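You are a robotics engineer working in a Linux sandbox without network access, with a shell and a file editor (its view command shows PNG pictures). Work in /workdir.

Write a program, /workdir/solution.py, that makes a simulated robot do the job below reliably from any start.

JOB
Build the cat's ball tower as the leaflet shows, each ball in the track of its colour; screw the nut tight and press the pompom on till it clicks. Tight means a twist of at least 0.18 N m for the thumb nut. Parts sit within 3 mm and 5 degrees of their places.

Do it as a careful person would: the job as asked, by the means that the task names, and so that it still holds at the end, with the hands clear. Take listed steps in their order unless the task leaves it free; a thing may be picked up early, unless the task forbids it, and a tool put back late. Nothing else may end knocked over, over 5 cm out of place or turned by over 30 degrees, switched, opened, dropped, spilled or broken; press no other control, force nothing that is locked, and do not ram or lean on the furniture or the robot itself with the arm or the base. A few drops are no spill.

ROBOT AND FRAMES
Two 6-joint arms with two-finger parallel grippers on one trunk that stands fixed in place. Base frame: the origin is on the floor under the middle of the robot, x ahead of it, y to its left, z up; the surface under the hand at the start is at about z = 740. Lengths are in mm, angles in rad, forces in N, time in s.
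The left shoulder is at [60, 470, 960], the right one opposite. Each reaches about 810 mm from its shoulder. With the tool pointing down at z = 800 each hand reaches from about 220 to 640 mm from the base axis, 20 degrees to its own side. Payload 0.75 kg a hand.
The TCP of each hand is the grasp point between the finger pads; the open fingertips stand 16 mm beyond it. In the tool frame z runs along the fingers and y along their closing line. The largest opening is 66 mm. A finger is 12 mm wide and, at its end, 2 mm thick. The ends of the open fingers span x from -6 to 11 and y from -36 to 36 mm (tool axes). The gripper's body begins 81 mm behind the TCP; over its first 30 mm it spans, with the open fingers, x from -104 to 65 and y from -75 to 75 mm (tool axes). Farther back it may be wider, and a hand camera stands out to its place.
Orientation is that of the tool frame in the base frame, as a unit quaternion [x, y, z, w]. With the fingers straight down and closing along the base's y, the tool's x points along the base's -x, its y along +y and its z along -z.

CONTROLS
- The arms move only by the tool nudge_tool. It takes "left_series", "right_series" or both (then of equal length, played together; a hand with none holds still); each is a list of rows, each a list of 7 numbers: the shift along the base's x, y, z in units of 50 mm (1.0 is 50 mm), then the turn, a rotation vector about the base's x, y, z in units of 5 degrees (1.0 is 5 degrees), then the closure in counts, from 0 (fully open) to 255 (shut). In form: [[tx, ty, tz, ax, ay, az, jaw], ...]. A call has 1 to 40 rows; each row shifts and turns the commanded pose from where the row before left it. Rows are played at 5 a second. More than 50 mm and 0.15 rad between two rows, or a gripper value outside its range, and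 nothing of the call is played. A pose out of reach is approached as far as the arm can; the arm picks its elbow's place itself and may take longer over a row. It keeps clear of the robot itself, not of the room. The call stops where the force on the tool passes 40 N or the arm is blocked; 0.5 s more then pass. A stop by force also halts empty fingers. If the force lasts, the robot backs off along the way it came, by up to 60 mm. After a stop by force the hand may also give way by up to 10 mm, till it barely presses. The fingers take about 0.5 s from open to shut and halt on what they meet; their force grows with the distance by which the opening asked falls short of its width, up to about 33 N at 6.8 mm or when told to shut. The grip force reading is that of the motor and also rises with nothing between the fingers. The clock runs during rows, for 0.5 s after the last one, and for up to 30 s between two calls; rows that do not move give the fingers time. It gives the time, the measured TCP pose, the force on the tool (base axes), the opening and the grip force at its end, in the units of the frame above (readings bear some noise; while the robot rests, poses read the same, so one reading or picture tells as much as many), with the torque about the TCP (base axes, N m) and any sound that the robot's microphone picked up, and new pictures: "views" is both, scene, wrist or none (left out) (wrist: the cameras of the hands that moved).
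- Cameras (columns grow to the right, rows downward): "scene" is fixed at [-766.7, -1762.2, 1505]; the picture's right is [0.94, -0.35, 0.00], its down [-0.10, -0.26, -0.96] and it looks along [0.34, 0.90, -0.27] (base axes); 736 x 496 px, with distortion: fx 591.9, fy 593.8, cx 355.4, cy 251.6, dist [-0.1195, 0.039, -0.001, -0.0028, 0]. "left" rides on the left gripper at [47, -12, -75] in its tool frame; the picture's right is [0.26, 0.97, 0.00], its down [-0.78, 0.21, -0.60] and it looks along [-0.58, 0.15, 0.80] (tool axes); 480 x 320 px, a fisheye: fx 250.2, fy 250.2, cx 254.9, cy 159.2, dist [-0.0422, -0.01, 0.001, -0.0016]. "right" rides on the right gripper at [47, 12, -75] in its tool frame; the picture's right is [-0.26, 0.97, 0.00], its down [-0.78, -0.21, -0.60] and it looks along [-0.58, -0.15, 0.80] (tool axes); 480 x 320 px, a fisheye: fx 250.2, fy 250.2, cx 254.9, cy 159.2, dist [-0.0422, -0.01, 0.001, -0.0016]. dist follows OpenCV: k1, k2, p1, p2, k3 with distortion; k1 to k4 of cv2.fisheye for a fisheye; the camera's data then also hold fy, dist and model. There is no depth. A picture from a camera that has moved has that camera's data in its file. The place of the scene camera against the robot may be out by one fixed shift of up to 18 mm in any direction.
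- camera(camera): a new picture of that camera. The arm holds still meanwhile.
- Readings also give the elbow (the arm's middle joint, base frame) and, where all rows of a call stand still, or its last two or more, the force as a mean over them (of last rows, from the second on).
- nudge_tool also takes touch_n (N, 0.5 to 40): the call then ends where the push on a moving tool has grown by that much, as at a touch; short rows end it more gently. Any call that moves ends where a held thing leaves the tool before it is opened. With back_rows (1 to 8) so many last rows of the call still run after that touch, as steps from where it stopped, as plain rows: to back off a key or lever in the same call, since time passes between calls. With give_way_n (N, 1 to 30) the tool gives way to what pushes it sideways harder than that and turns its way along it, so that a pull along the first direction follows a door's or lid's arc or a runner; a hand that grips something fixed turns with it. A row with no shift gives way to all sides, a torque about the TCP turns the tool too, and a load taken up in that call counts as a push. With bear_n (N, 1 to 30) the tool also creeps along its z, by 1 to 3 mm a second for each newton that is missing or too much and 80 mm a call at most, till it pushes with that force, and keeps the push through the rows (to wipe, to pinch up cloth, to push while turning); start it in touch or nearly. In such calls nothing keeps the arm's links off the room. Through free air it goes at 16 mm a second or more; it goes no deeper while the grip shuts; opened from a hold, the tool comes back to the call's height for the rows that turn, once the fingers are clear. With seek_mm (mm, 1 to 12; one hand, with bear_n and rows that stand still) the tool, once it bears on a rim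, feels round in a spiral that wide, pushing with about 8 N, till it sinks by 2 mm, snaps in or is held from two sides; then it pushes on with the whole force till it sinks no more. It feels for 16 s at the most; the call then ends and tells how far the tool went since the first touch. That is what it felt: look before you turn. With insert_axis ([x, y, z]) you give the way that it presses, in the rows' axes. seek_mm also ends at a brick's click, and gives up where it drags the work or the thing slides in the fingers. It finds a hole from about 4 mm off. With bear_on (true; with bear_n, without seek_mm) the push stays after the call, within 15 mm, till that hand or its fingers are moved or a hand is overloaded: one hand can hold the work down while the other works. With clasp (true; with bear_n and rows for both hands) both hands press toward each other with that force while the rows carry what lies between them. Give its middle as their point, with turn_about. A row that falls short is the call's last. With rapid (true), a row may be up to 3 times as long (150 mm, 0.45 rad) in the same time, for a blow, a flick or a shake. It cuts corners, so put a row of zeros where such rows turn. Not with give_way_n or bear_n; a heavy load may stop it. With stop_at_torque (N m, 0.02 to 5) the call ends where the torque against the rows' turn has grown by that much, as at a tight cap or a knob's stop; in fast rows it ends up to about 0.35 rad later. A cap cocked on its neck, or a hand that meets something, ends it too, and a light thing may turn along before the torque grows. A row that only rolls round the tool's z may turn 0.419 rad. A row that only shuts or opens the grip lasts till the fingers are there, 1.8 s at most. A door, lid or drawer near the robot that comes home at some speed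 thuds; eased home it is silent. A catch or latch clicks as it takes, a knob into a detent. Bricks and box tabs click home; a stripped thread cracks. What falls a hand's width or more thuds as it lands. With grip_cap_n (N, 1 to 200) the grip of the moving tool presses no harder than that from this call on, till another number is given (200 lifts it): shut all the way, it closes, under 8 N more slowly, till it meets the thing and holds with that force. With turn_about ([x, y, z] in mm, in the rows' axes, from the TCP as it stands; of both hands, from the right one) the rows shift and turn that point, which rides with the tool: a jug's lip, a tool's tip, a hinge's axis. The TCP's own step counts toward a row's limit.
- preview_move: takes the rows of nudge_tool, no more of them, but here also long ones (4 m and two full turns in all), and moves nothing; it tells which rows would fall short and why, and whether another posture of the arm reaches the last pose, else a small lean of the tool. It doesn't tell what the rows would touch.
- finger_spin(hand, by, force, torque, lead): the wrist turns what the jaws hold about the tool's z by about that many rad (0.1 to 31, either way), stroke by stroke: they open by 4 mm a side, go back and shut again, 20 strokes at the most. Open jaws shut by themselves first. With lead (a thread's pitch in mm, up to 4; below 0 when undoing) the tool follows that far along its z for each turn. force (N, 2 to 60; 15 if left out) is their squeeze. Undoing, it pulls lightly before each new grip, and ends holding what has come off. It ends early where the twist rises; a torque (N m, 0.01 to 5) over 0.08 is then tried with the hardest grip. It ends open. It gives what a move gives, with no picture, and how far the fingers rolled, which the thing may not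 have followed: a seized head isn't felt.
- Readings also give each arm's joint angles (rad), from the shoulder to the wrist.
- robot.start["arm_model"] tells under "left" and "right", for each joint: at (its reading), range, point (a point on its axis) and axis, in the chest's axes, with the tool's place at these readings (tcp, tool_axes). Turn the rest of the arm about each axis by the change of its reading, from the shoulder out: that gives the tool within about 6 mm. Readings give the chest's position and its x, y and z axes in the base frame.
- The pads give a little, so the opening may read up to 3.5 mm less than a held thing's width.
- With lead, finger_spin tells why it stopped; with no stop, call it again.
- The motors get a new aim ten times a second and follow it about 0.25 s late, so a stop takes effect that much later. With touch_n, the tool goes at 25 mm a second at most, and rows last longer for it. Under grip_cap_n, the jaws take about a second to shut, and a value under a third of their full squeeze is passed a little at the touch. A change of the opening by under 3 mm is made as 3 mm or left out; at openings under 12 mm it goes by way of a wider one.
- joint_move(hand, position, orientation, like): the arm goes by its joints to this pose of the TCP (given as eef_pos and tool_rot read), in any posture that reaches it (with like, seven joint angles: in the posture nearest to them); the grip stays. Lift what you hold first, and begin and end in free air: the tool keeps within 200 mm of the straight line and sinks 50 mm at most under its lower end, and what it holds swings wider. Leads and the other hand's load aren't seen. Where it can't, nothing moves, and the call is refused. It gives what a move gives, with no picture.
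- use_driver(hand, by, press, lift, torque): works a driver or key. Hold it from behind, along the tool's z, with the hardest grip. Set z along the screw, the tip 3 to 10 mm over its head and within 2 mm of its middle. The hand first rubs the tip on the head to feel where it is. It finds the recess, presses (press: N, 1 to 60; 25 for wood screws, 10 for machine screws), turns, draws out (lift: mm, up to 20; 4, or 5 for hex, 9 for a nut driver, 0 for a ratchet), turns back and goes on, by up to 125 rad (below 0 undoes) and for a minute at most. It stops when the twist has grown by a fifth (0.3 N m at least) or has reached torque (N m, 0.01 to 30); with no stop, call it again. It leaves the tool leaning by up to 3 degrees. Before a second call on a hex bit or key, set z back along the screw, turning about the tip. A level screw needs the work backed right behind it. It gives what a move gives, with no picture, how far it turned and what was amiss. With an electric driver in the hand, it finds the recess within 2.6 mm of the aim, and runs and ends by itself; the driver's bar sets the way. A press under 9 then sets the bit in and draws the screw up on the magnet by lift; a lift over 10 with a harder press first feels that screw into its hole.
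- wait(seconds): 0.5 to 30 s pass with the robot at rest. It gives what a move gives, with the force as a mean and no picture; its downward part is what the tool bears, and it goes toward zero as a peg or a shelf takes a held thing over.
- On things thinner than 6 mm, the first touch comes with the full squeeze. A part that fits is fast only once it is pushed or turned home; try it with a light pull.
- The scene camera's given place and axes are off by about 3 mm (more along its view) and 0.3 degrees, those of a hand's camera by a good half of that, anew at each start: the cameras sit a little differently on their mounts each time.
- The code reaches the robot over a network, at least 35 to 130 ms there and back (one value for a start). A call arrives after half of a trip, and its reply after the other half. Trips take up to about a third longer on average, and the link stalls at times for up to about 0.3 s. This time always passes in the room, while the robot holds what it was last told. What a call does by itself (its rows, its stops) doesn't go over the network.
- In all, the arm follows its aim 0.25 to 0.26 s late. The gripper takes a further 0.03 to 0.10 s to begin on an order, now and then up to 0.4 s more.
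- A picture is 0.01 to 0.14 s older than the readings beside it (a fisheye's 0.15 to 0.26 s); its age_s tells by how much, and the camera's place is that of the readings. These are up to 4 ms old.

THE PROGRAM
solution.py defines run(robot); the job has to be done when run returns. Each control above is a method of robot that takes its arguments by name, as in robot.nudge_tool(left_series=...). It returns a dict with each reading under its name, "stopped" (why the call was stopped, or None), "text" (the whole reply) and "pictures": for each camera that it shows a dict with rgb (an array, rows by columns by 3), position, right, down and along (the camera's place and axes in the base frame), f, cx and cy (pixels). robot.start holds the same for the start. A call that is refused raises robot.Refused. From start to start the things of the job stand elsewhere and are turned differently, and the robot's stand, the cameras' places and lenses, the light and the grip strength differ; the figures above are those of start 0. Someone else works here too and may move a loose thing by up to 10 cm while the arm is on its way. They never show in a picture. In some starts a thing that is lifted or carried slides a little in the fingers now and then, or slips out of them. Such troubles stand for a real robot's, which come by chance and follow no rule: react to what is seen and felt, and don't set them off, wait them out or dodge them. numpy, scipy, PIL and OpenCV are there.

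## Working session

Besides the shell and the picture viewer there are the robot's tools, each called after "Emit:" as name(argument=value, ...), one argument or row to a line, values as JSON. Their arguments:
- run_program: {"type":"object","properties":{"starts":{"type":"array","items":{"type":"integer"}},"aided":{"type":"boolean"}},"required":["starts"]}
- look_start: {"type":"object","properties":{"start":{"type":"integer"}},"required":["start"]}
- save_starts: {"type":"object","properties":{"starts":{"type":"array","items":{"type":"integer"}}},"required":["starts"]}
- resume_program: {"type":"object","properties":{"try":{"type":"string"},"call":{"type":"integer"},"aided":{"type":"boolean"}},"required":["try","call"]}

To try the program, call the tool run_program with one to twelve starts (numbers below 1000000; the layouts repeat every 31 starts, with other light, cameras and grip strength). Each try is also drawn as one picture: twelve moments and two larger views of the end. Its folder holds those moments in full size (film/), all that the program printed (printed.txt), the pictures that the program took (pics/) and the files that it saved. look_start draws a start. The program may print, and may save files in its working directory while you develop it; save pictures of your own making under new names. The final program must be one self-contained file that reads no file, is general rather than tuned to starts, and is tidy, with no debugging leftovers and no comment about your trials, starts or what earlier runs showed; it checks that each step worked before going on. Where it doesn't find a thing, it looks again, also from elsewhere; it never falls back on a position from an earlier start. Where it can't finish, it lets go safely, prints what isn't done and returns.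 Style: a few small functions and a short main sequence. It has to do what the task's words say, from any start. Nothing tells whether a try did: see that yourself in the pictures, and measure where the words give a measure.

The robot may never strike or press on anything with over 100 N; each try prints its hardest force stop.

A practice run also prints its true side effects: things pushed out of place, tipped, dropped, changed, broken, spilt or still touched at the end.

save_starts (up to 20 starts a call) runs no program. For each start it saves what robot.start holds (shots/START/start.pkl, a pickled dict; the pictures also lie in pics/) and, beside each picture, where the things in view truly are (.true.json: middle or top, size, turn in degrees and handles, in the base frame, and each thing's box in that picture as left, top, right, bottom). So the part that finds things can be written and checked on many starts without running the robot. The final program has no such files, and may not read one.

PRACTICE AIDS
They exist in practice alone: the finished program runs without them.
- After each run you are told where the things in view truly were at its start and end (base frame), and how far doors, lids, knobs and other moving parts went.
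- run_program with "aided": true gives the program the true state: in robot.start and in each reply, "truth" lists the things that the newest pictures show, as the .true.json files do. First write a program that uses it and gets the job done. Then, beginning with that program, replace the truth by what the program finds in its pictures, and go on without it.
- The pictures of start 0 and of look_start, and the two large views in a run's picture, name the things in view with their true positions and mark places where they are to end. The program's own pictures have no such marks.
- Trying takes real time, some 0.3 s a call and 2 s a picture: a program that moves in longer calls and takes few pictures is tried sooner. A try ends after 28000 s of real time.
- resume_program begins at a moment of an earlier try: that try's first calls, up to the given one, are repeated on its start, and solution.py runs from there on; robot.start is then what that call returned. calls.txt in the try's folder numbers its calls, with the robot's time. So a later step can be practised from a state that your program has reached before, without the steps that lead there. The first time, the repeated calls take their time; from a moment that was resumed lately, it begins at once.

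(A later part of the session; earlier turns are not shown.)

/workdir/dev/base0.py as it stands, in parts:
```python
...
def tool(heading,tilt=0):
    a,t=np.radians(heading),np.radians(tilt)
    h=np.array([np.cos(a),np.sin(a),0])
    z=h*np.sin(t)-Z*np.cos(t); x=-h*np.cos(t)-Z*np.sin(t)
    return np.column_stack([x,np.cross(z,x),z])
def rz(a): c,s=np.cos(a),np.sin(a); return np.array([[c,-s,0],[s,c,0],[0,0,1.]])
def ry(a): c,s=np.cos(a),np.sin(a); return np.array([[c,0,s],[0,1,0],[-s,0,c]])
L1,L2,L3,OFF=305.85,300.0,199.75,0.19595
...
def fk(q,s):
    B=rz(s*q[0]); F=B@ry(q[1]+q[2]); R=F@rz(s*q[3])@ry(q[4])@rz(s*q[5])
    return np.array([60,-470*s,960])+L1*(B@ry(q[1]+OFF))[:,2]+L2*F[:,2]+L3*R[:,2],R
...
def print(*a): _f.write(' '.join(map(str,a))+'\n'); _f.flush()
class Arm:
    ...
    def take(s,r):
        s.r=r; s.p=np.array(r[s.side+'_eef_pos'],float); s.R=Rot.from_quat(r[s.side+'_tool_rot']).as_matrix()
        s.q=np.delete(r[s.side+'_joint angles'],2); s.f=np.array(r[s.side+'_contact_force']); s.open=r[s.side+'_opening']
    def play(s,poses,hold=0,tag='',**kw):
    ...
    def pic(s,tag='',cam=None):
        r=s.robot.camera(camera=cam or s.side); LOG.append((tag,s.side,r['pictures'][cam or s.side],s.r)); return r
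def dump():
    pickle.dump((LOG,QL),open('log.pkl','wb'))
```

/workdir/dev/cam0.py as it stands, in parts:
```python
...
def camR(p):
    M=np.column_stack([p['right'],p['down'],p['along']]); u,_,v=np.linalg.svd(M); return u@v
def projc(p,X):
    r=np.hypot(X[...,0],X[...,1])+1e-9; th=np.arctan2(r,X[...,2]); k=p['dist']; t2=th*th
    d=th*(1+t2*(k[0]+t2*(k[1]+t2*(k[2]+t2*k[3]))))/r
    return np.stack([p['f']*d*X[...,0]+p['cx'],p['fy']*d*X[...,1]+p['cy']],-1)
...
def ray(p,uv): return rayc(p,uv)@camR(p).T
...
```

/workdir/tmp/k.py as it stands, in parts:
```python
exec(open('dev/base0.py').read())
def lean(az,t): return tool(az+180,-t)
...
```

View /workdir/tmp/a.png

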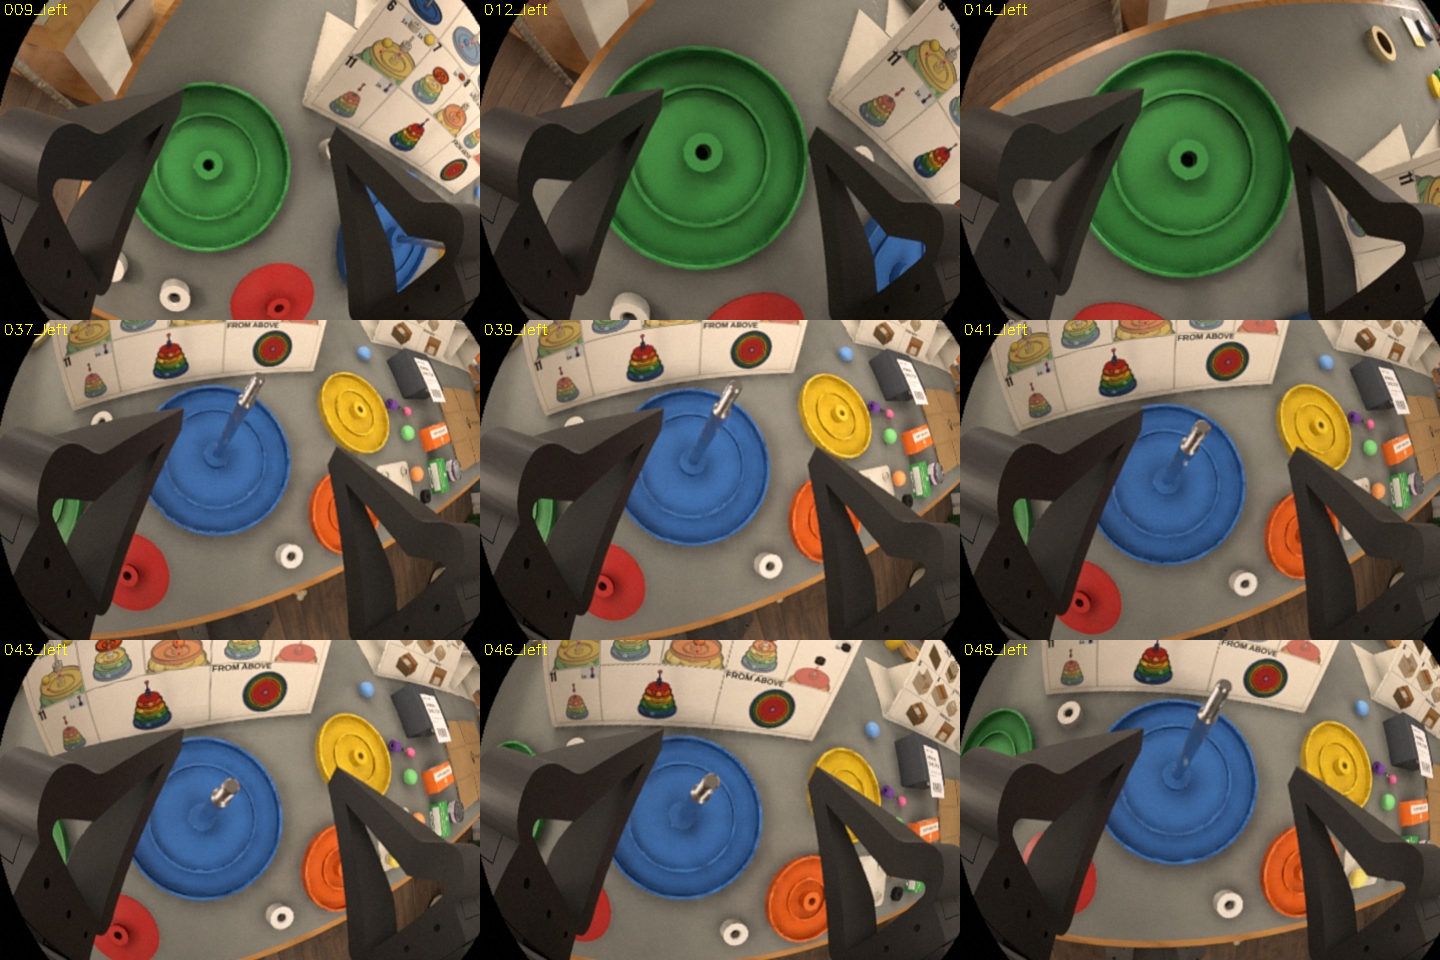

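Emit:
run_program(
  starts=[7,15],
  aided=true,
)

```text
start 7: the program ran to its end; ended at 179 s after 153 calls; force stops 0; side effects: none; picture: runs/007_start7/film.png
truly, at the start (base frame, mm): tower base middle [538.0, -33.0, 850.0], turned -90.0 degrees; blue ball middle [712.0, -398.0, 756.0], turned -57.0 degrees; tower spacer middle [403.0, 332.0, 751.0], turned -86.0 degrees; green track middle [550.0, 262.0, 750.0], turned -90.0 degrees; green ball middle [516.0, -440.0, 756.0], turned 85.0 degrees; tower spacer middle [395.0, 253.0, 751.0], turned -135.0 degrees; yellow track middle [575.0, -308.0, 750.0], turned -90.0 degrees; yellow ball middle [382.0, -332.0, 762.0], turned 177.0 degrees; tower spacer middle [376.0, -99.0, 751.0], turned 87.0 degrees; orange track middle [408.0, -219.0, 750.0], turned -87.0 degrees; orange ball middle [426.0, -430.0, 756.0], turned 137.0 degrees; tower spacer middle [622.0, 120.0, 751.0], turned -98.0 degrees; tower roof middle [410.0, 127.0, 749.0], turned -90.0 degrees; thumb nut middle [368.0, -459.0, 747.0], turned -2.0 degrees; pompom teaser middle [575.0, -449.0, 752.0], turned -109.0 degrees; ball stand middle [411.0, -365.0, 744.0], turned -94.0 degrees
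truly, at the end (base frame, mm): tower base middle [538.0, -33.0, 850.0], turned -90.0 degrees; blue ball middle [712.0, -398.0, 756.0], turned -57.0 degrees; tower spacer middle [403.0, 332.0, 751.0], turned -86.0 degrees; green track middle [550.0, 262.0, 750.0], turned -90.0 degrees; green ball middle [516.0, -440.0, 756.0], turned 85.0 degrees; tower spacer middle [395.0, 253.0, 751.0], turned -135.0 degrees; yellow track middle [575.0, -308.0, 750.0], turned -90.0 degrees; yellow ball middle [382.0, -332.0, 762.0], turned 177.0 degrees; tower spacer middle [376.0, -99.0, 751.0], turned 87.0 degrees; orange track middle [408.0, -219.0, 750.0], turned -87.0 degrees; orange ball middle [426.0, -430.0, 756.0], turned 137.0 degrees; tower spacer middle [622.0, 120.0, 751.0], turned -98.0 degrees; tower roof middle [410.0, 127.0, 749.0], turned -90.0 degrees; thumb nut middle [368.0, -459.0, 747.0], turned -2.0 degrees; pompom teaser middle [575.0, -449.0, 752.0], turned -109.0 degrees; address label middle [625.0, -553.0, 815.0], turned -90.0 degrees

start 15: the program ran to its end; ended at 191 s after 153 calls; force stops 0; side effects: none; picture: runs/007_start15/film.png
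truly, at the start (base frame, mm): tower base middle [488.0, -32.0, 850.0], turned -90.0 degrees; blue ball middle [305.0, -461.0, 756.0], turned -77.0 degrees; tower spacer middle [308.0, 310.0, 751.0], turned 39.0 degrees; green track middle [499.0, 270.0, 750.0], turned -90.0 degrees; green ball middle [518.0, -182.0, 756.0], turned 58.0 degrees; tower spacer middle [357.0, 246.0, 751.0], turned 92.0 degrees; yellow track middle [525.0, -307.0, 750.0], turned -90.0 degrees; yellow ball middle [386.0, -371.0, 760.0], turned -157.0 degrees; tower spacer middle [447.0, 126.0, 751.0], turned -99.0 degrees; orange track middle [369.0, -213.0, 750.0], turned -91.0 degrees; orange ball middle [408.0, -453.0, 756.0], turned 24.0 degrees; tower spacer middle [501.0, 137.0, 751.0], turned -84.0 degrees; tower roof middle [346.0, 147.0, 749.0], turned -89.0 degrees; thumb nut middle [468.0, -454.0, 747.0], turned -154.0 degrees; pompom teaser middle [692.0, -364.0, 752.0], turned -44.0 degrees; ball stand middle [358.0, -368.0, 744.0], turned -90.0 degrees
truly, at the end (base frame, mm): tower base middle [488.0, -32.0, 850.0], turned -90.0 degrees; blue ball middle [305.0, -461.0, 756.0], turned -77.0 degrees; tower spacer middle [308.0, 310.0, 751.0], turned 39.0 degrees; green track middle [499.0, 270.0, 750.0], turned -90.0 degrees; green ball middle [518.0, -182.0, 756.0], turned 58.0 degrees; tower spacer middle [357.0, 246.0, 751.0], turned 92.0 degrees; yellow track middle [525.0, -307.0, 750.0], turned -90.0 degrees; yellow ball middle [386.0, -371.0, 760.0], turned -157.0 degrees; tower spacer middle [447.0, 126.0, 751.0], turned -99.0 degrees; orange track middle [369.0, -213.0, 750.0], turned -91.0 degrees; orange ball middle [408.0, -453.0, 756.0], turned 24.0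 degrees; tower spacer middle [501.0, 137.0, 751.0], turned -84.0 degrees; tower roof middle [346.0, 147.0, 749.0], turned -89.0 degrees; thumb nut middle [468.0, -454.0, 747.0], turned -154.0 degrees; pompom teaser middle [692.0, -364.0, 752.0], turned -44.0 degrees; address label middle [575.0, -553.0, 815.0], turned -90.0 degrees
```

```bash
cd /workdir; grep -v '^fr' runs/007_start7/out.txt | grep -v -E '^(left|right|chest|head|time)' | cut -c1-175 | sed -n '1,8p;17,32p;50,70p'; grep '^fr r' runs/007_start7/out.txt | sed 's/.*dq//' | head -12; tail -22 runs/007_start7/out.txt | grep -v -E '^(left_|right_|chest)' | cut -c1-400
```

```text
jm left t 1.6 err [ 0.1 -1.  -5.9] dq [ 2. 23. -4.  0.  7.  4.] None
jm right t 2.8 err [ 0.4  1.7 -5.6] dq [ 5. 24. -6.  0.  9.  5.] None
 l 3.6 cmd [ 330.  330. 1020.] err [-0.3 -0.7 -6.3] f [ 2.3 -1.1  0.3] q [ 0.48  -0.15   1.895  0.002  1.422  0.131] dq [ 2. 21. -1.  2.  5.  2.] open 66.1 
 r 4.3 cmd [ 330. -330. 1020.] err [-0.2  1.3 -6.2] f [2.2 1.3 0.9] q [ 0.483 -0.148  1.892  0.     1.424  0.134] dq [ 5. 23. -4.  0.  7.  5.] open 66.1 
 l 8.9 cmd [ 330.  330. 1020.] err [ 0.3  0.1 -5.3] f [ 1.3 -1.1  1. ] q [ 0.571 -0.22   1.97  -0.147  1.316 -2.138] dq [-1. 18. -3.  1.  6.  6.] open 66.1 
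 l 12.8 cmd [ 550.  262. 1000.] err [-5.   0.7 -9. ] f [-3.3  1.   0.8] q [ 0.552  0.229  1.693 -0.679  0.668 -2.131] dq [ 4.  4. 15.  7.  6.  1.] open 66.1 
 l 15.3 cmd [550. 262. 930.] err [-1.1  1.1 -3.9] f [ 0.4 -1.   0.9] q [ 0.55   0.328  1.791 -0.913  0.524 -1.854] dq [ 2.  6.  2. -3.  9.  9.] open 66.1 
 l 17.9 cmd [550. 262. 860.] err [-3.2  1.9 -6.3] f [-1.8  1.6  1.5] q [ 0.593  0.504  1.784 -1.152  0.588 -1.431] dq [-0.  6.  8.  7. -0. -9.] open 66.1 
 l 46.7 cmd [ 410.  127. 1000.] err [ -0.1  -1.4 -15.4] f [ 1.9 -3.  -1.1] q [ 0.99   0.178  1.789 -0.817  0.794 -1.841] dq [ 2. 32.  0. -3. -0. 10.] open 66.1 
 l 48.7 cmd [ 486.8   -1.7 1000. ] err [ -1.3   3.3 -11.1] f [-1.9  2.8  0.7] q [ 0.92   0.529  1.253 -0.476  0.641 -2.498] dq [ 0.  8. 12. -2.  9. -3.] open 66.1 
 l 49.9 cmd [499.6  -9.5 990. ] err [ -3.3   1.6 -11.3] f [-1.8  2.3  0.1] q [ 0.913  0.588  1.187 -0.463  0.641 -2.512] dq [ 4.  7. 15. -5.  6.  5.] open 66.1 
 l 51.1 cmd [520.9 -22.6 990. ] err [ -2.8   0.9 -11.1] f [-2.9  2.7 -0.9] q [ 0.897  0.686  1.014 -0.407  0.698 -2.587] dq [ 4.  7. 14. -5.  3.  4.] open 66.1 
 l 52.3 cmd [538. -33. 990.] err [ -1.8   0.6 -11.7] f [-2.8  3.6 -1.2] q [ 0.883  0.784  0.838 -0.363  0.766 -2.648] dq [ 2. 12.  7. -5.  5.  3.] open 66.1 
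 l 53.7 cmd [538. -33. 990.] err [ -2.3   0.8 -11.6] f [-3.6  5.6 -1.1] q [ 0.942  0.894  0.632 -0.564  0.995 -2.335] dq [ 1.  1. 27.  3. -6.  2.] open 66.1 
 l 55.2 cmd [494.8 -20.2 990. ] err [ -1.7  -1.6 -28.1] f [ 3.8 -5.  -0.4] q [ 0.997  0.731  0.981 -0.667  0.894 -2.161] dq [ 4. 42. -1.  2.  5.  0.] open 66.1 
 l 56.8 cmd [ 422.9    1.  1000. ] err [ -3.1   0.8 -23.2] f [ 1.8 -3.6 -0.1] q [ 1.098  0.496  1.349 -0.791  0.857 -1.941] dq [ 4. 29. 18. -6. -4. 14.] open 66.1 
[407.6, 2.0, 965.7] [407.8   0.9 966. ]
jm left t 83.9 err [ -2.6   2.4 -27.7] dq [ 0. 34. 18.  8.  1. -0.] None
 l 84.7 cmd [ 422.9    1.  1000. ] err [ -2.6   1.8 -26.6] f [ 0.  -1.6 -1. ] q [ 1.094  0.499  1.347 -0.778  0.86  -1.957] dq [ 0. 32. 16.  7. -1. -2.] open 66.1 
 l 85.5 cmd [ 422.9    1.  1005. ] err [ -1.5   0.2 -27.4] f [-0.2 -0.3 -1.8] q [ 1.094  0.499  1.335 -0.773  0.866 -1.972] dq [ 0. 36. 15.  4. -6. -4.] open 66.1 
 l 90.6 cmd [ 330.  330. 1020.] err [ 2.8 -1.4 -5.9] f [ 2.8 -1.5 -0.1] q [ 0.574 -0.215  1.969 -0.154  1.306 -2.145] dq [ 2. 23. -4. -6. -4. -1.] open 66.1 
 r 94.8 cmd [ 330. -330. 1020.] err [ 0.  -0.2 -5.3] f [2.1 1.2 1.2] q [ 0.386 -0.222  1.974  0.145  1.314  2.136] dq [ 2. 16.  1. -3.  4. -8.] open 66.1 
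 r 98.9 cmd [ 575. -308. 1000.] err [-4.9  1.5 -9.2] f [-2.9 -1.4 -0.3] q [0.168 0.253 1.658 0.66  0.672 2.155] dq [  7.   4.  14. -15.   3.   9.] open 66.1 
 r 101.3 cmd [ 575. -308.  930.] err [-1.   0.2 -2.1] f [ 1.1 -0.1  1.4] q [0.161 0.347 1.751 0.874 0.532 1.902] dq [  0.   4.  -5. -18.  11.  16.] open 66.1 
[502.3, -151.1, 985.5] [ 502.1 -151.3  984.7]
jm right t 171.1 err [ -2.1  -2.  -14.8] dq [-2. 17. 16.  2. -1. -4.] None
 r 171.8 cmd [ 501.8 -147.4 1000. ] err [ -2.2  -1.8 -14.7] f [-2.3  0.2 -1.1] q [0.426 0.337 1.58  0.852 0.822 1.84 ] dq [-2. 17. 16.  1. -1. -4.] open 66.1 
 r 172.6 cmd [ 501.8 -147.4 1005. ] err [ -0.5  -1.6 -16.4] f [-0.9 -1.1 -1.2] q [0.426 0.337 1.566 0.841 0.829 1.857] dq [-2. 22. 12. -0. -4. -2.] open 66.1 
 r 176.8 cmd [ 330. -330. 1020.] err [ 0.9  2.3 -6. ] f [1.6 1.3 0.2] q [ 0.389 -0.22   1.976  0.15   1.304  2.143] dq [ 5. 18.  3.  2. -6. -1.] open 66.1 
 r 178.8 cmd [ 825. -330. 1020.] err [-220.5   -0.   -10.1] f [-3.5  0.3 -1.8] q [0.195 0.876 0.354 0.164 1.857 2.039] dq None open 66.1 
 [-4. 28. 20. -8. -2.  2.] open 66.1 
 [ -2.   2.   4.   1.   1. -10.] open 66.1 
 [-3. 33. -5. -7.  9.  2.] open 66.1 
 [-2.  3. 20.  3. -5.  0.] open 66.1 
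 [ -2.   6.   2.   5.   6. -10.] open 66.1 
 [ -3.  17.  19.  -0.   5. -12.] open 66.1 
 [-1. 14.  1. -3. -5. -4.] open 66.1 
 [ 1. 38.  4. -5. 10. -0.] open 66.1 
 [  0.  21.   4. -11.   5.   7.] open 66.1 
 [ -2.   7.  14.  -7.   4. -10.] open 66.1 
 [-3. -2.  1. -8.  3. 12.] open 66.1 
 [-5.  1. 26. -6.  8. -1.] open 66.1 
time_s: 178.8
right hand out of reach, approached as far as the arm can: row 7 (row 7: the arm is stretched; short by 43.0 mm and 0.0 rad)
right joints allow a turn about the tool's z of: [0.873, -5.061]
head pan, tilt: [-0.017, 0.874]
```

```bash
cd /workdir; cat > tmp/cal.py <<'EOF'
import sys,json; sys.path.insert(0,'dev')
from cam0 import *
from scipy.optimize import least_squares
from scipy.ndimage import map_coordinates as mc
run=sys.argv[1]; st=run.split('start')[1]
LOG,QL=pickle.load(open(run+'/log.pkl','rb'))
T=json.load(open(f'shots/{st}/pics/000_scene.true.json'))['things']
RAD={'tower base':(106,760,(105,20)),'green track':(94,760,(62,20)),'yellow track':(82,760,(24,8)),'orange track':(70,760,(9,8)),'tower roof':(58,743,(0,6))}
def fit(p):
    rgb=p['rgb'].astype(np.float32); hsv=cv2.cvtColor(p['rgb'],cv2.COLOR_RGB2HSV)
    sat=(rgb.max(2)-rgb.min(2)); dark=cv2.dilate((rgb.max(2)<55).astype(np.uint8),np.ones((7,7)))
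    a=np.linspace(0,2*np.pi,90,endpoint=False); U=np.stack([np.cos(a),np.sin(a),0*a],1)
    P=[];N=[];H=[]
    for t in T:
        if t['name'] in RAD:
            r,z,h=RAD[t['name']]; c=np.array([*t['centre'][:2],z]); q=c+r*U
            far=((q-p['position'])*U).sum(1)>0
            q[~far,2]=740; P.append(q); N.append(U); H+= [h]*90
    P=np.vstack(P);N=np.vstack(N);H=np.array(H)
    R0=camR(p); x=np.zeros(6)
    def pr(x,P): return projc(p,(P-p['position']-x[:3])@(Rot.from_rotvec(x[3:]/57.3).as_matrix()@R0))
    for w in (16,12,8,5,3,3):
        u=pr(x,P); tg=pr(x,P+np.cross([0,0,1],N))-u; n=np.stack([tg[:,1],-tg[:,0]],1); n*=np.sign((n*(pr(x,P+N)-u)).sum(1))[:,None]; n/=np.linalg.norm(n,axis=1)[:,None]
        s=np.arange(-w,w+.01,0.25); S=u[:,None]+s[None,:,None]*n[:,None]
        g=lambda S,im,o=1: mc(im,[S[...,1],S[...,0]],order=o,cval=0)
        e=g(S-n[:,None]*.8,sat)-g(S+n[:,None]*.8,sat)
        hu=g(S-2*n[:,None],hsv[...,0].astype(float),0); e*=np.abs((hu-H[:,:1]+90)%180-90)<H[:,1:]
        e*=g(S+4*n[:,None],sat)<45
        k=e.argmax(1); E=S[np.arange(len(S)),k]
        ok=(e.max(1)>15)&(g(E,dark,0)==0)&(E[:,0]>5)&(E[:,0]<475)&(E[:,1]>5)&(E[:,1]<315)
        r=least_squares(lambda x:np.r_[((pr(x,P[ok])-E[ok])*n[ok]).sum(1),x*0.02],x,loss='cauchy',f_scale=w/8); x=r.x
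    return x,ok.sum(),np.median(np.abs(r.fun)),np.sqrt(np.diag(np.linalg.inv(r.jac.T@r.jac)))*0.5
out=[]
for tag,side,p,r in LOG:
    x,n,res,sd=fit(p); tcp=np.array(r[side+'_eef_pos']); d=x[:3]+np.cross(x[3:]/57.3,tcp-p['position'])
    print(side[0],tag[:6].ljust(6),tcp.round(),'dTCP',d.round(1),'rot',x[3:].round(1),n,round(res,2),'sd',sd[[0,3]].round(1))
    out.append((side,r,p['position'],x,n))
pickle.dump(out,open(run+'/cal.pkl','wb'))
EOF
python3 tmp/cal.py runs/007_start7;  python3 tmp/cal.py runs/007_start15 | awk 'NR%2'
```

```text
l green  [545. 263. 991.] dTCP [-5.  -7.6  5.9] rot [-5.9 -1.2  5.1] 224 0.25 sd [1.1 0.1]
l green  [549. 263. 926.] dTCP [-12.7  -7.2   4.1] rot [-6.  -3.   4.9] 156 0.24 sd [1.4 0.1]
l green  [547. 264. 854.] dTCP [-8.2 -9.   3.9] rot [-5.  -2.2  5. ] 100 0.24 sd [1.6 0.2]
l green  [546. 264. 851.] dTCP [ -5.3 -12.    2.5] rot [-1.9 -5.4  4.1] 74 0.26 sd [2.2 0.7]
l green  [543. 265. 877.] dTCP [  1.3 -11.9   5.6] rot [ 0.5 -2.1  7.2] 174 0.33 sd [1.  0.3]
l green  [551. 263. 983.] dTCP [ 19.6 -10.3   4.8] rot [-5.2  3.6  0.5] 109 0.22 sd [3.8 0.2]
l tower  [411. 129. 987.] dTCP [ 1.2 -3.2  3.3] rot [-6.6  3.1  5. ] 330 0.47 sd [1.1 0.1]
l tower  [409. 128. 928.] dTCP [-7.8 -6.6  2.1] rot [-5.8  1.7  4.9] 321 0.45 sd [0.9 0.1]
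l tower  [407. 132. 853.] dTCP [-5.8 -4.6  0.9] rot [-6.   2.1  5.2] 241 0.35 sd [0.7 0.1]
l tower  [409. 131. 853.] dTCP [-4.2 -6.2  0.1] rot [-5.3 -2.1  4.9] 130 0.24 sd [0.9 0.2]
l tower  [405. 130. 879.] dTCP [ 0.5 -3.4  1.8] rot [-3.7 -0.6  7.3] 172 0.24 sd [0.8 0.1]
l tower  [410. 126. 985.] dTCP [ 1.5 -3.2  2.7] rot [-6.8  2.4  5. ] 311 0.42 sd [1.1 0.1]
l base   [486.   2. 989.] dTCP [-7.3  0.3 -1.3] rot [-7.1  2.1  4.9] 244 0.27 sd [1.3 0.1]
l base   [496.  -8. 979.] dTCP [-7.   0.5 -1. ] rot [-7.2  2.1  4.9] 244 0.26 sd [1.2 0.1]
l base   [518. -22. 979.] dTCP [-3.7  1.  -0.2] rot [-7.2  2.7  5. ] 225 0.25 sd [1.5 0.1]
l base   [536. -32. 978.] dTCP [-6.3  0.9  0.4] rot [-7.1  2.   5. ] 201 0.24 sd [1.6 0.1]
l base   [536. -32. 978.] dTCP [-5.5 -0.2 -0.2] rot [-7.6  0.8  4.8] 209 0.26 sd [1.4 0.1]
l base   [493. -22. 962.] dTCP [-5.6  0.  -1.6] rot [-7.8  1.   4.6] 224 0.24 sd [1.1 0.1]
l base   [420.   2. 977.] dTCP [-10.6  -0.4  -4.2] rot [-7.6  0.5  4.4] 246 0.28 sd [1.2 0.1]
r yellow [ 570. -306.  991.] dTCP [ 0.2  6.6 -1.9] rot [-1.7  1.6  2.3] 336 0.27 sd [1.2 0.1]
r yellow [ 574. -308.  928.] dTCP [1.2 8.9 0. ] rot [-1.5  1.7  2.7] 303 0.48 sd [1.  0.1]
r yellow [ 570. -309.  852.] dTCP [-0.1  8.5  2.1] rot [-0.5  1.1  2.8] 220 0.25 sd [0.7 0.1]
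r yellow [ 572. -308.  852.] dTCP [-2.5  3.1  2.3] rot [-0.6  1.1  2.4] 139 0.12 sd [1.  0.4]
r yellow [ 569. -310.  877.] dTCP [-7.3 -8.   1.7] rot [ 1.5 -0.6  1.3] 150 0.26 sd [1.4 0.5]
r yellow [ 574. -308.  982.] dTCP [ 0.3  7.2 -1.1] rot [-1.8  1.6  2.4] 317 0.27 sd [1.2 0.1]
r orange [ 408. -221.  990.] dTCP [ 0.1  7.3 -0.3] rot [-1.9  1.5  2.4] 244 0.24 sd [1.2 0.1]
r orange [ 408. -219.  929.] dTCP [-0.7  9.3  1.9] rot [-1.3  1.2  2.7] 212 0.24 sd [0.8 0.1]
r orange [ 407. -219.  859.] dTCP [-1.3 20.4  2.8] rot [-5.5  1.2  1.6] 114 0.22 sd [1.5 0.3]
r orange [ 404. -221.  855.] dTCP [5.3 6.8 2.9] rot [-2.1  4.8  2. ] 112 0.31 sd [1.4 0.4]
r orange [ 404. -223.  884.] dTCP [5.8 4.5 1.4] rot [-3.5  4.2  1.2] 122 0.24 sd [1.3 0.3]
r orange [ 407. -220.  990.] dTCP [1.4 7.5 0.3] rot [-2.   1.8  2.5] 198 0.24 sd [1.2 0.1]
r base   [503. -85. 987.] dTCP [ 4.3  3.2 -6.1] rot [-1.9  2.3  1.8] 256 0.26 sd [1.  0.1]
r base   [512. -73. 976.] dTCP [ 0.8 -1.  -8.4] rot [-1.   1.5  2. ] 226 0.23 sd [1.  0.2]
r base   [527. -50. 976.] dTCP [-1.2 -3.3 -9. ] rot [-0.7  0.9  1.8] 184 0.22 sd [1.4 0.2]
r base   [536. -35. 976.] dTCP [ 2.2 -1.5 -8.9] rot [-1.3  1.7  1.8] 191 0.24 sd [1.8 0.2]
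r base   [536. -35. 978.] dTCP [-1.  -3.1 -8.1] rot [-0.8  0.9  2. ] 218 0.25 sd [1.3 0.1]
r base   [525. -78. 968.] dTCP [-0.8 -2.1 -8.6] rot [-0.6  1.2  2.3] 242 0.24 sd [1.3 0.2]
r base   [ 504. -148.  982.] dTCP [ 2.5  3.  -4.2] rot [-1.4  2.1  2.2] 306 0.28 sd [0.8 0.1]
l green  [495. 273. 991.] dTCP [ -4.6 -15.7   7.4] rot [-0.4 -1.9 -1.9] 239 0.25 sd [1.2 0.1]
l green  [496. 272. 855.] dTCP [-10.1 -19.7   1.5] rot [ 0.2 -1.5 -2.3] 114 0.25 sd [1.  0.1]
l green  [494. 272. 881.] dTCP [  1.4 -13.8   4.4] rot [ 0.7 -2.3 -1.1] 191 0.27 sd [0.5 0.1]
l tower  [347. 148. 990.] dTCP [-11.4 -13.6   6.6] rot [-2.  -1.3 -2.1] 399 0.27 sd [0.9 0.1]
l tower  [345. 150. 856.] dTCP [-17.1 -16.5  -2. ] rot [-1.  -0.7 -2.3] 242 0.3 sd [0.5 0.1]
l tower  [342. 150. 884.] dTCP [  4.1 -12.7   2.2] rot [-2.4  1.2 -1.3] 202 0.26 sd [0.9 0.1]
l base   [435.   5. 989.] dTCP [-2.9 -4.3  3.7] rot [-3.3  0.  -1.7] 288 0.26 sd [1.1 0.1]
l base   [468. -18. 978.] dTCP [-6.2 -4.6  1.8] rot [-3.3 -0.9 -1.4] 248 0.26 sd [1.4 0.1]
l base   [486. -30. 978.] dTCP [-5.6 -5.7  1.5] rot [-3.2 -0.9 -1.5] 201 0.24 sd [1.1 0.1]
l base   [375.   8. 980.] dTCP [-9.4 -6.9  0.5] rot [-3.5 -0.5 -2. ] 281 0.28 sd [0.9 0.1]
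r yellow [ 523. -308.  928.] dTCP [ 0.2 10.1 -1.2] rot [-5.2 -1.2  6.8] 328 0.47 sd [0.7 0.1]
r yellow [ 519. -307.  853.] dTCP [ 0.6 13.5 -1.5] rot [-5.4  0.2  7.5] 161 0.23 sd [0.7 0.2]
r yellow [ 524. -306.  984.] dTCP [-0.3  7.3 -3.3] rot [-5.1 -1.8  6.3] 326 0.51 sd [1.3 0.1]
r orange [ 367. -212.  928.] dTCP [1.8 8.7 0.7] rot [-4.  -0.8  7.3] 166 0.23 sd [2.3 0.1]
r orange [ 364. -215.  855.] dTCP [ 3.3 16.4 -0.7] rot [-7.2  1.9  3.6] 106 0.22 sd [2.5 0.6]
r orange [ 368. -212.  990.] dTCP [ 1.1  5.5 -2. ] rot [-4.2 -2.4  6.4] 207 0.23 sd [1.3 0.1]
r base   [462. -74. 979.] dTCP [ 0.2  2.6 -7. ] rot [-4.1 -3.2  5.9] 266 0.25 sd [1.  0.1]
r base   [486. -36. 978.] dTCP [ 1.3  3.  -6.9] rot [-4.3 -3.2  5.6] 249 0.24 sd [1.1 0.1]
r base   [476. -76. 969.] dTCP [ 2.2  4.9 -7.9] rot [-3.7 -2.6  5.9] 271 0.26 sd [1.3 0.1]
```

```bash
cd /workdir; sed -i 's/return x,ok.sum(),np.median(np.abs(r.fun)),np.sqrt(np.diag(np.linalg.inv(r.jac.T@r.jac)))\*0.5/global EDG; EDG=(P[ok],E[ok],n[ok]); return x,ok.sum(),np.median(np.abs(r.fun)),np.sqrt(np.diag(np.linalg.inv(r.jac.T@r.jac)))*0.5/; s/out.append((side,r,p\[.position.\],x,n))/out.append((side,r,{k:v for k,v in p.items() if k!="rgb"},x,EDG))/' tmp/cal.py; python3 tmp/cal.py runs/007_start7 >/dev/null;  python3 tmp/cal.py runs/007_start15 >/dev/null
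cat > tmp/ba.py <<'EOF'
import sys,json; sys.path.insert(0,'dev')
from cam0 import *
from scipy.optimize import least_squares
src=open('dev/base0.py').read(); exec(src[:src.index('LOG=')])
def frames(q,s):
    B=rz(s*q[0]); F=B@ry(q[1]+q[2]); G=F@rz(s*q[3]); R=G@ry(q[4])@rz(s*q[5])
    S=np.array([60,-470*s,960.]); E=S+L1*(B@ry(q[1]+OFF))[:,2]; W=E+L2*F[:,2]
    return [S,S,E,W,W,W],[Z*s,B[:,1],B[:,1],F[:,2]*s,G[:,1],R[:,2]*s],W+L3*R[:,2],R
def grav(q,s):
    o,ax,p,R=frames(q,s); S,E,W=o[0],o[2],o[3]
    ms=[(0.8,(S+E)/2+0.2*(E-S),1),(0.32,E+(W-E)*0.35,2),(0.41,E+(W-E)*.85,3),(0.115,W+45*R[:,2],4),(0.75,W+100*R[:,2]-20*R[:,0],5)]
    return np.array([sum(np.cross(c-o[j],-Z*9.81*m)@ax[j]/1000 for m,c,k in ms if k>=j) for j in range(6)])
for run in ('runs/007_start7','runs/007_start15'):
  D=pickle.load(open(run+'/cal.pkl','rb'))
  for side,s in (('left',-1),('right',1)):
    d=[]
    for sd,r,p,x,(P,E,n) in D:
        if sd!=side: continue
        q=np.delete(r[side+'_joint angles'],2); pp=np.array(r[side+'_eef_pos']); Rr=Rot.from_quat(r[side+'_tool_rot']).as_matrix()
        p0,R0=fk(q,s); d.append((q,grav(q,s),R0.T@(p['position']-p0),R0.T@camR(p),p,P[::2],E[::2],n[::2],x))
    base=np.mean(np.concatenate([np.minimum(np.abs(((projc(p,(P-p['position']-x[:3])@(Rot.from_rotvec(x[3:]/57.3).as_matrix()@camR(p)))-E)*n).sum(1)),1.5) for q,g,t,Rc,p,P,E,n,x in d]))
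    print(run,side,'free',round(base,3))
    for name,m in (('q',[1,0,0,0,0,0]),('q+tool',[1,1,1,0,0,0]),('q+toolrot',[1,0,1,0,0,0]),('q+grav',[1,0,0,1,0,0]),('q+basepos',[1,0,0,0,1,0]),('q+tool+grav',[1,1,1,1,0,0]),('all',[1,1,1,1,1,1])):
        mask=np.repeat(m,[6,3,3,6,3,3]).astype(bool); sig=np.repeat([3,10,3,1,10,1],[6,3,3,6,3,3])
        def res(y):
            x=np.zeros(24); x[mask]=y; o=[]
            for q,g,t,Rc,p,P,E,n,_ in d:
                p1,R1=fk(q+(x[:6]+x[12:18]*g)/57.3,s); Rb=Rot.from_rotvec(x[21:]/57.3).as_matrix(); S=np.array([60,-470*s,960.])
                C=Rb@(p1+R1@(t+x[6:9])-S)+S+x[18:21]; Rw=Rb@R1@Rot.from_rotvec(x[9:12]/57.3).as_matrix()@Rc
                o.append(((projc(p,(P-C)@Rw)-E)*n).sum(1))
            return np.r_[np.concatenate(o),y/sig[mask]]
        r=least_squares(res,np.zeros(mask.sum()),loss='soft_l1',f_scale=1); r=least_squares(res,r.x,loss='cauchy',f_scale=0.7)
        print('  ',name.ljust(12),round(np.minimum(np.abs(r.fun),1.5).mean(),3),r.x.round(1))
EOF
python3 tmp/ba.py
```

```text
runs/007_start7 left free 0.487
   q            0.816 [ 0.2 -0.6  0.8  0.2 -1.5  8.3]
   q+tool       0.772 [ 0.2  0.1  0.3  0.3 -1.5  9.1  0.3 -0.1 -4.5  0.   0.4  0.8]
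   q+toolrot    0.792 [ 0.3 -0.5  0.6 -0.  -1.5 10.6  0.1 -0.2  2. ]
   q+grav       0.764 [ 0.2 -1.4  1.3  0.2 -1.5  8.2 -0.   0.1 -0.1  0.4  0.2 -0.1]
   q+basepos    0.732 [ 0.   0.6 -0.1  0.2 -1.5  8.1 -3.6  0.2  6.3]
   q+tool+grav  0.729 [ 0.3 -1.   0.4  0.  -1.4  8.8 -0.5  1.4 -2.8  0.4  0.1  0.6  0.   0.1  0.   0.  -0.8 -0. ]
   all          0.672 [-0.  -1.   0.4  0.2 -1.4  7.9 -0.2 -1.4 -1.7 -0.3  0.2 -0.3 -0.   0.   0.   0.  -0.1 -0.1 -3.5 -4.1  4.   0.9  0.1  0. ]
runs/007_start7 right free 0.455
   q            0.769 [ 0.3  0.6 -0.9 -1.2  2.  -0.4]
   q+tool       0.717 [ 0.2  1.2 -1.1 -1.3  1.8 -0.1  4.3  0.9 -1.1  0.5 -0.3 -0.1]
   q+toolrot    0.743 [ 0.2  0.8 -1.  -1.3  1.9  0.   0.3  0.  -0.3]
   q+grav       0.747 [ 0.3  0.6 -1.4 -1.1  2.  -0.5 -0.   0.   0.1  0.1 -0.6  0. ]
   q+basepos    0.71 [ 0.5  1.6 -0.9 -1.4  1.8 -0.2  3.9  0.8  9.4]
   q+tool+grav  0.711 [ 0.2  1.6 -1.8 -1.6  1.7 -0.1  4.9  0.6 -2.3  0.5 -0.2  0.  -0.  -0.   0.2 -0.6 -0.1  0. ]
   all          0.594 [ 0.4 -2.   0.6 -0.9  2.3 -0.5 -2.6  4.3  0.6  0.2  0.5  0.7 -0.   0.1 -0.1  1.  -0.1  0.   9.3  5.2 11.3 -1.6  1.6  0. ]
runs/007_start15 left free 0.496
   q            0.955 [ 1.2 -0.4  0.5 -1.3 -2.5  1.1]
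   q+tool       0.874 [ 1.  -0.2  0.1 -1.2 -2.3  0.  -8.1  0.6 -3.7  0.1  0.9 -0.9]
   q+toolrot    0.909 [ 1.6  0.3 -0.2 -1.9 -2.5  9.6  0.  -0.4  7.4]
   q+grav       0.903 [ 1.  -0.6  0.4 -0.8 -2.8  0.9 -0.   0.1  0.  -0.1  0.8 -0.2]
   q+basepos    0.775 [  0.5   1.2  -1.1  -1.3  -2.3   0.6 -10.2  -1.4   3.4]
   q+tool+grav  0.881 [ 0.9 -1.3  0.5 -1.2 -2.5 -0.3 -8.6  2.7 -1.1  0.4  0.9 -1.   0.   0.1  0.   0.9  0.1 -0. ]
   all          0.688 [ 0.3 -2.   0.1 -1.4 -2.1 -0.1 -2.8  1.4 -0.1 -0.2  0.1 -0.7 -0.   0.1 -0.   0.1 -0.5 -0.  -6.6 -5.8  4.   1.5  1.1 -0. ]
runs/007_start15 right free 0.437
   q            0.727 [ 0.7  0.6 -0.7 -2.9  1.  -5. ]
   q+tool       0.684 [ 0.9  0.9 -0.6 -3.2  0.8 -0.4  6.  -0.9 -1.4  0.3 -0.1 -4.2]
   q+toolrot    0.718 [ 0.9  0.4 -0.4 -3.2  1.  -2.5 -0.1  0.3 -2.2]
   q+grav       0.702 [ 0.6  0.9 -0.6 -2.7  1.1 -5.2 -0.  -0.  -0.   0.1 -0.4  0.1]
   q+basepos    0.669 [ 0.9  1.2 -0.3 -3.1  0.7 -4.9  4.3  2.8  9. ]
   q+tool+grav  0.673 [ 0.9  2.6 -1.2 -3.3  1.2 -0.4  6.8 -2.9 -5.3  0.  -0.3 -4.3  0.  -0.1 -0.1 -1.1 -0.7  0.1]
   all          0.552 [ 1.  -0.9  0.9 -3.   1.2  0.1 -0.1  0.2 -2.3 -0.1  0.6 -4.4 -0.  -0.  -0.1  0.8 -0.1  0.   9.4  6.2 11.9 -1.4  1.5  0.1]
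```

```bash
cd /workdir
cat > tmp/g.py <<'EOF'
import sys; sys.path.insert(0,'dev')
from cam0 import *
from scipy.optimize import least_squares
from scipy.ndimage import map_coordinates as mc
LOG,QL=pickle.load(open('runs/005_start7/log.pkl','rb'))
D={t:(p,r) for t,s,p,r in LOG}
L4={t:r['pictures'].get(s) for t,s,r in pickle.load(open('runs/004_start7/log.pkl','rb'))}
p,r=D['orange']; R=Rot.from_quat(r['right_tool_rot']).as_matrix(); o=np.array(r['right_eef_pos'])
mt,mR=R.T@(p['position']-o),R.T@camR(p); print(mt,mR)
F=np.array([(-5,0,16),(7,0,16),(7,3,16),(-5,3,16),(30,0,-36),(30,22,-36),(30,0,-50),(30,24,-50),(22,0,-66),(-22,0,-66),(-26,0,-47),(-26,20,-47),(22,26,-66)],float)
out=[]
for q,op in ((p,66),(L4['half'],33),(L4['shut'],0)):
    im=(255*(q['rgb'][...,::-1]/255.)**0.6).astype(np.uint8); im=cv2.resize(im,None,fx=1.5,fy=1.5)
    for s in (1,-1):
        P=(F+[0,op/2,0])*[1,s,1]
        for i,u in enumerate(projc(p,(P-mt)@mR)): cv2.circle(im,tuple(((u+.5)*1.5).astype(int)),2,(0,255,0),-1); cv2.putText(im,str(i),tuple((u*1.5+4).astype(int)),0,.4,(0,255,255),1)
    out.append(im)
p=L4['roof']; im=cv2.resize(np.ascontiguousarray(p['rgb'][...,::-1]),None,fx=1.5,fy=1.5); out.append(im)
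cv2.imwrite('tmp/a.png',np.vstack([np.hstack(out[:2]),np.hstack(out[2:])]))
EOF
python3 tmp/g.py
```

```text
[ 47.39  12.12 -75.31] [[-0.26 -0.77 -0.58]
 [ 0.97 -0.21 -0.15]
 [-0.   -0.6   0.8 ]]
```

View /workdir/tmp/a.png

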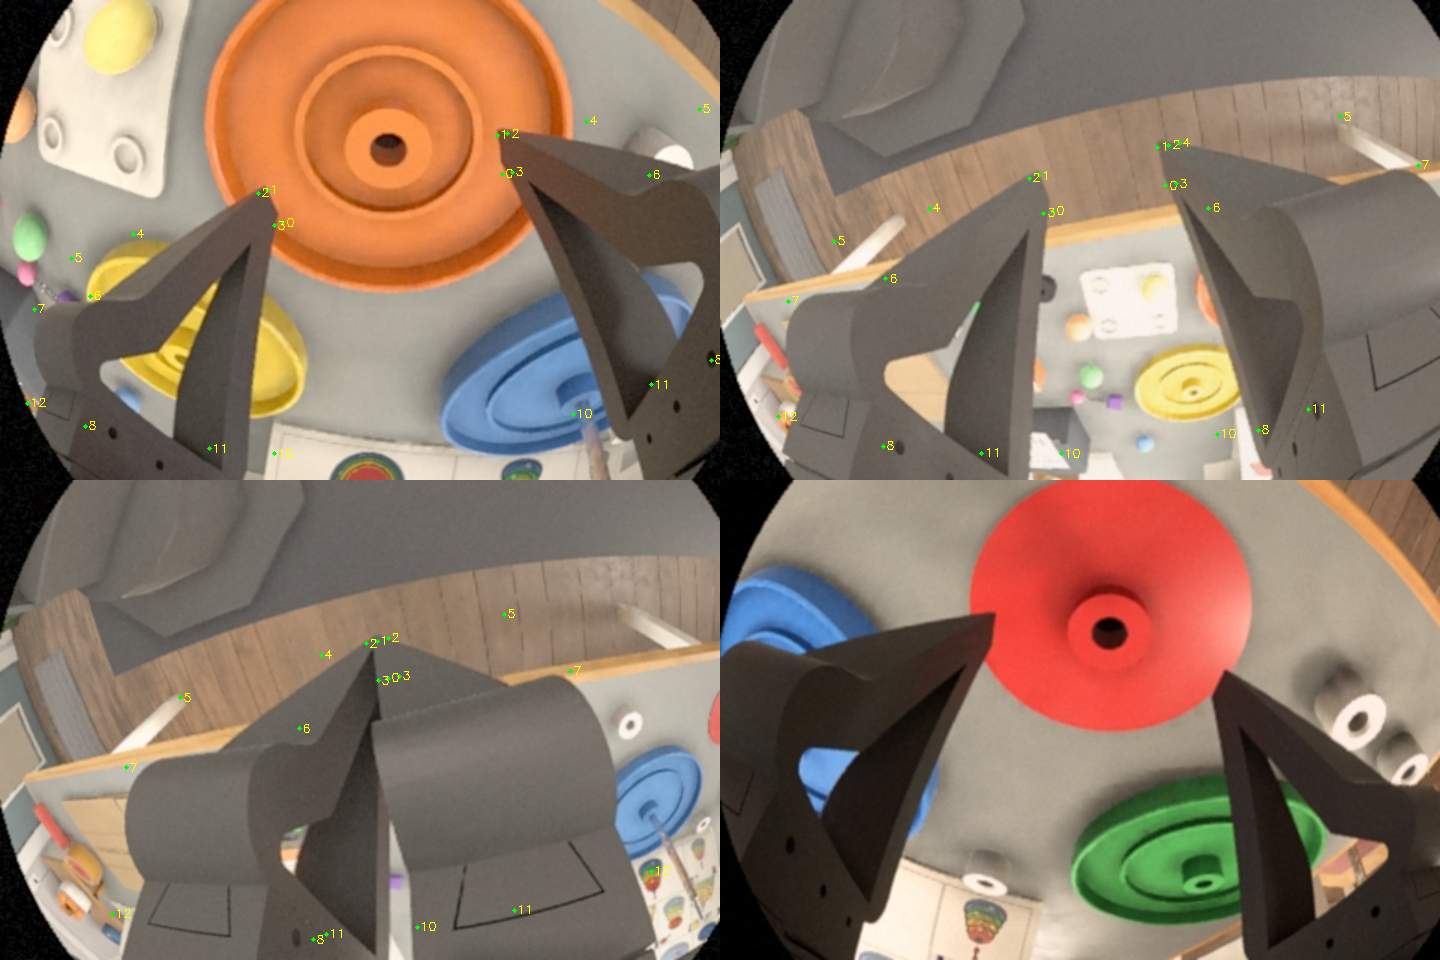

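```bash
cd /workdir; cat > tmp/col.py <<'EOF'
import sys,json; sys.path.insert(0,'dev')
from cam0 import *
S={}; tiles={}
for s in range(40):
    d=pickle.load(open(f'shots/{s}/start.pkl','rb'))
    for side in ('left','right'):
        p=d['pictures'][side]; rgb=p['rgb'].astype(np.float32); T=json.load(open(f'shots/{s}/pics/000_{side}.true.json'))['things']
        v,u=np.mgrid[:320,:480]; r=ray(p,np.stack([u,v],-1)); t=(740-p['position'][2])/np.minimum(r[...,2],-1e-3); W=p['position']+t[...,None]*r
        m=(W[...,0]>330)&(W[...,0]<620)&(W[...,1]<300)&(W[...,1]>-480)&(rgb.max(2)>85)&(rgb.max(2)-rgb.min(2)<0.25*rgb.max(2))
        g=np.median(rgb[m],0); S.setdefault('table',[]).append([*g/g.mean()*100,g.mean()])
        hsv=cv2.cvtColor(rgb/g,cv2.COLOR_RGB2HSV)
        for t in T:
            if 'box' not in t: continue
            l,tp,rr,b=t['box']; cu,cv=(l+rr)//2,(tp+b)//2
            if l<3 or rr>476 or tp<3 or b>316: continue
            k=max(1,(rr-l)//5); pa=hsv[cv-k:cv+k+1,cu-k:cu+k+1].reshape(-1,3)
            if 'ball' in t['name'] and 'stand' not in t['name'] or 'nut' in t['name'] or 'teas' in t['name']:
                tiles.setdefault(t['name'],[]).append(cv2.getRectSubPix(np.ascontiguousarray(p['rgb'][...,::-1]),(44,44),(float(cu),float(cv))))
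            if 'teas' in t['name']: continue
            if np.median(pa[:,2])<0.6 and 'nut' not in t['name']: continue
            h=np.degrees(np.angle((np.exp(1j*np.radians(pa[:,0]))*pa[:,1]).mean()))
            S.setdefault(t['name'],[]).append([h if h>-40 else h+360,np.median(pa[:,1]),np.median(pa[:,2])])
for k,v in S.items():
    v=np.array(v); print(k.ljust(14),len(v),*[np.percentile(v[:,i],[0,10,50,90,100]).round(2) for i in range(v.shape[1])])
rows=[np.hstack((v+[v[0]*0]*32)[:32]) for v in tiles.values()]
cv2.imwrite('tmp/a.png',np.vstack(rows))
EOF
python3 tmp/col.py
```

```text
table          80 [ 94.07  97.54 101.52 106.6  109.14] [ 98.77 100.   101.17 102.35 105.65] [ 88.04  92.07  97.37 101.06 104.67] [112.33 135.67 158.17 184.47 237.67]
tower base     30 [203.64 213.95 216.98 218.81 220.4 ] [0.48 0.55 0.64 0.65 0.67] [0.76 1.21 1.32 1.4  1.47]
blue ball      39 [164.88 198.02 206.81 212.85 215.17] [0.02 0.21 0.33 0.43 0.46] [0.78 1.39 1.56 1.7  2.06]
tower spacer   191 [-37.56 -14.78  22.86 286.47 319.76] [0.01 0.02 0.04 0.09 0.18] [0.65 1.05 1.28 1.52 1.8 ]
green track    43 [124.18 127.88 129.59 131.34 132.17] [0.33 0.43 0.48 0.5  0.52] [0.87 0.98 1.16 1.27 1.32]
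yellow track   71 [33.6  46.57 50.17 55.74 58.77] [0.36 0.44 0.61 0.72 0.78] [0.87 1.2  1.48 1.64 1.93]
yellow ball    50 [-22.46  50.15  59.77 129.96 230.71] [0.02 0.04 0.12 0.36 0.47] [1.09 1.33 1.51 1.69 1.79]
orange track   43 [18.07 18.67 20.   21.71 29.4 ] [0.44 0.61 0.74 0.79 0.8 ] [1.09 1.29 1.41 1.47 1.53]
orange ball    47 [22.14 34.07 41.91 60.59 85.54] [0.05 0.08 0.21 0.37 0.55] [0.72 1.33 1.49 1.68 1.89]
tower roof     44 [-1.24 -0.64  0.57  1.01  1.28] [0.49 0.52 0.64 0.68 0.69] [1.08 1.27 1.35 1.42 1.46]
thumb nut      46 [-38.53 -28.51   6.08 262.73 317.75] [0.02 0.03 0.06 0.1  0.16] [0.01 0.29 0.36 0.43 0.72]
ball stand     47 [-29.06  14.65 205.77 251.42 302.76] [0.01 0.02 0.04 0.1  0.14] [1.09 1.36 1.55 1.69 1.79]
green ball     46 [ 72.85 123.89 130.52 139.37 197.76] [0.02 0.07 0.24 0.37 0.39] [1.08 1.32 1.48 1.64 1.79]
```

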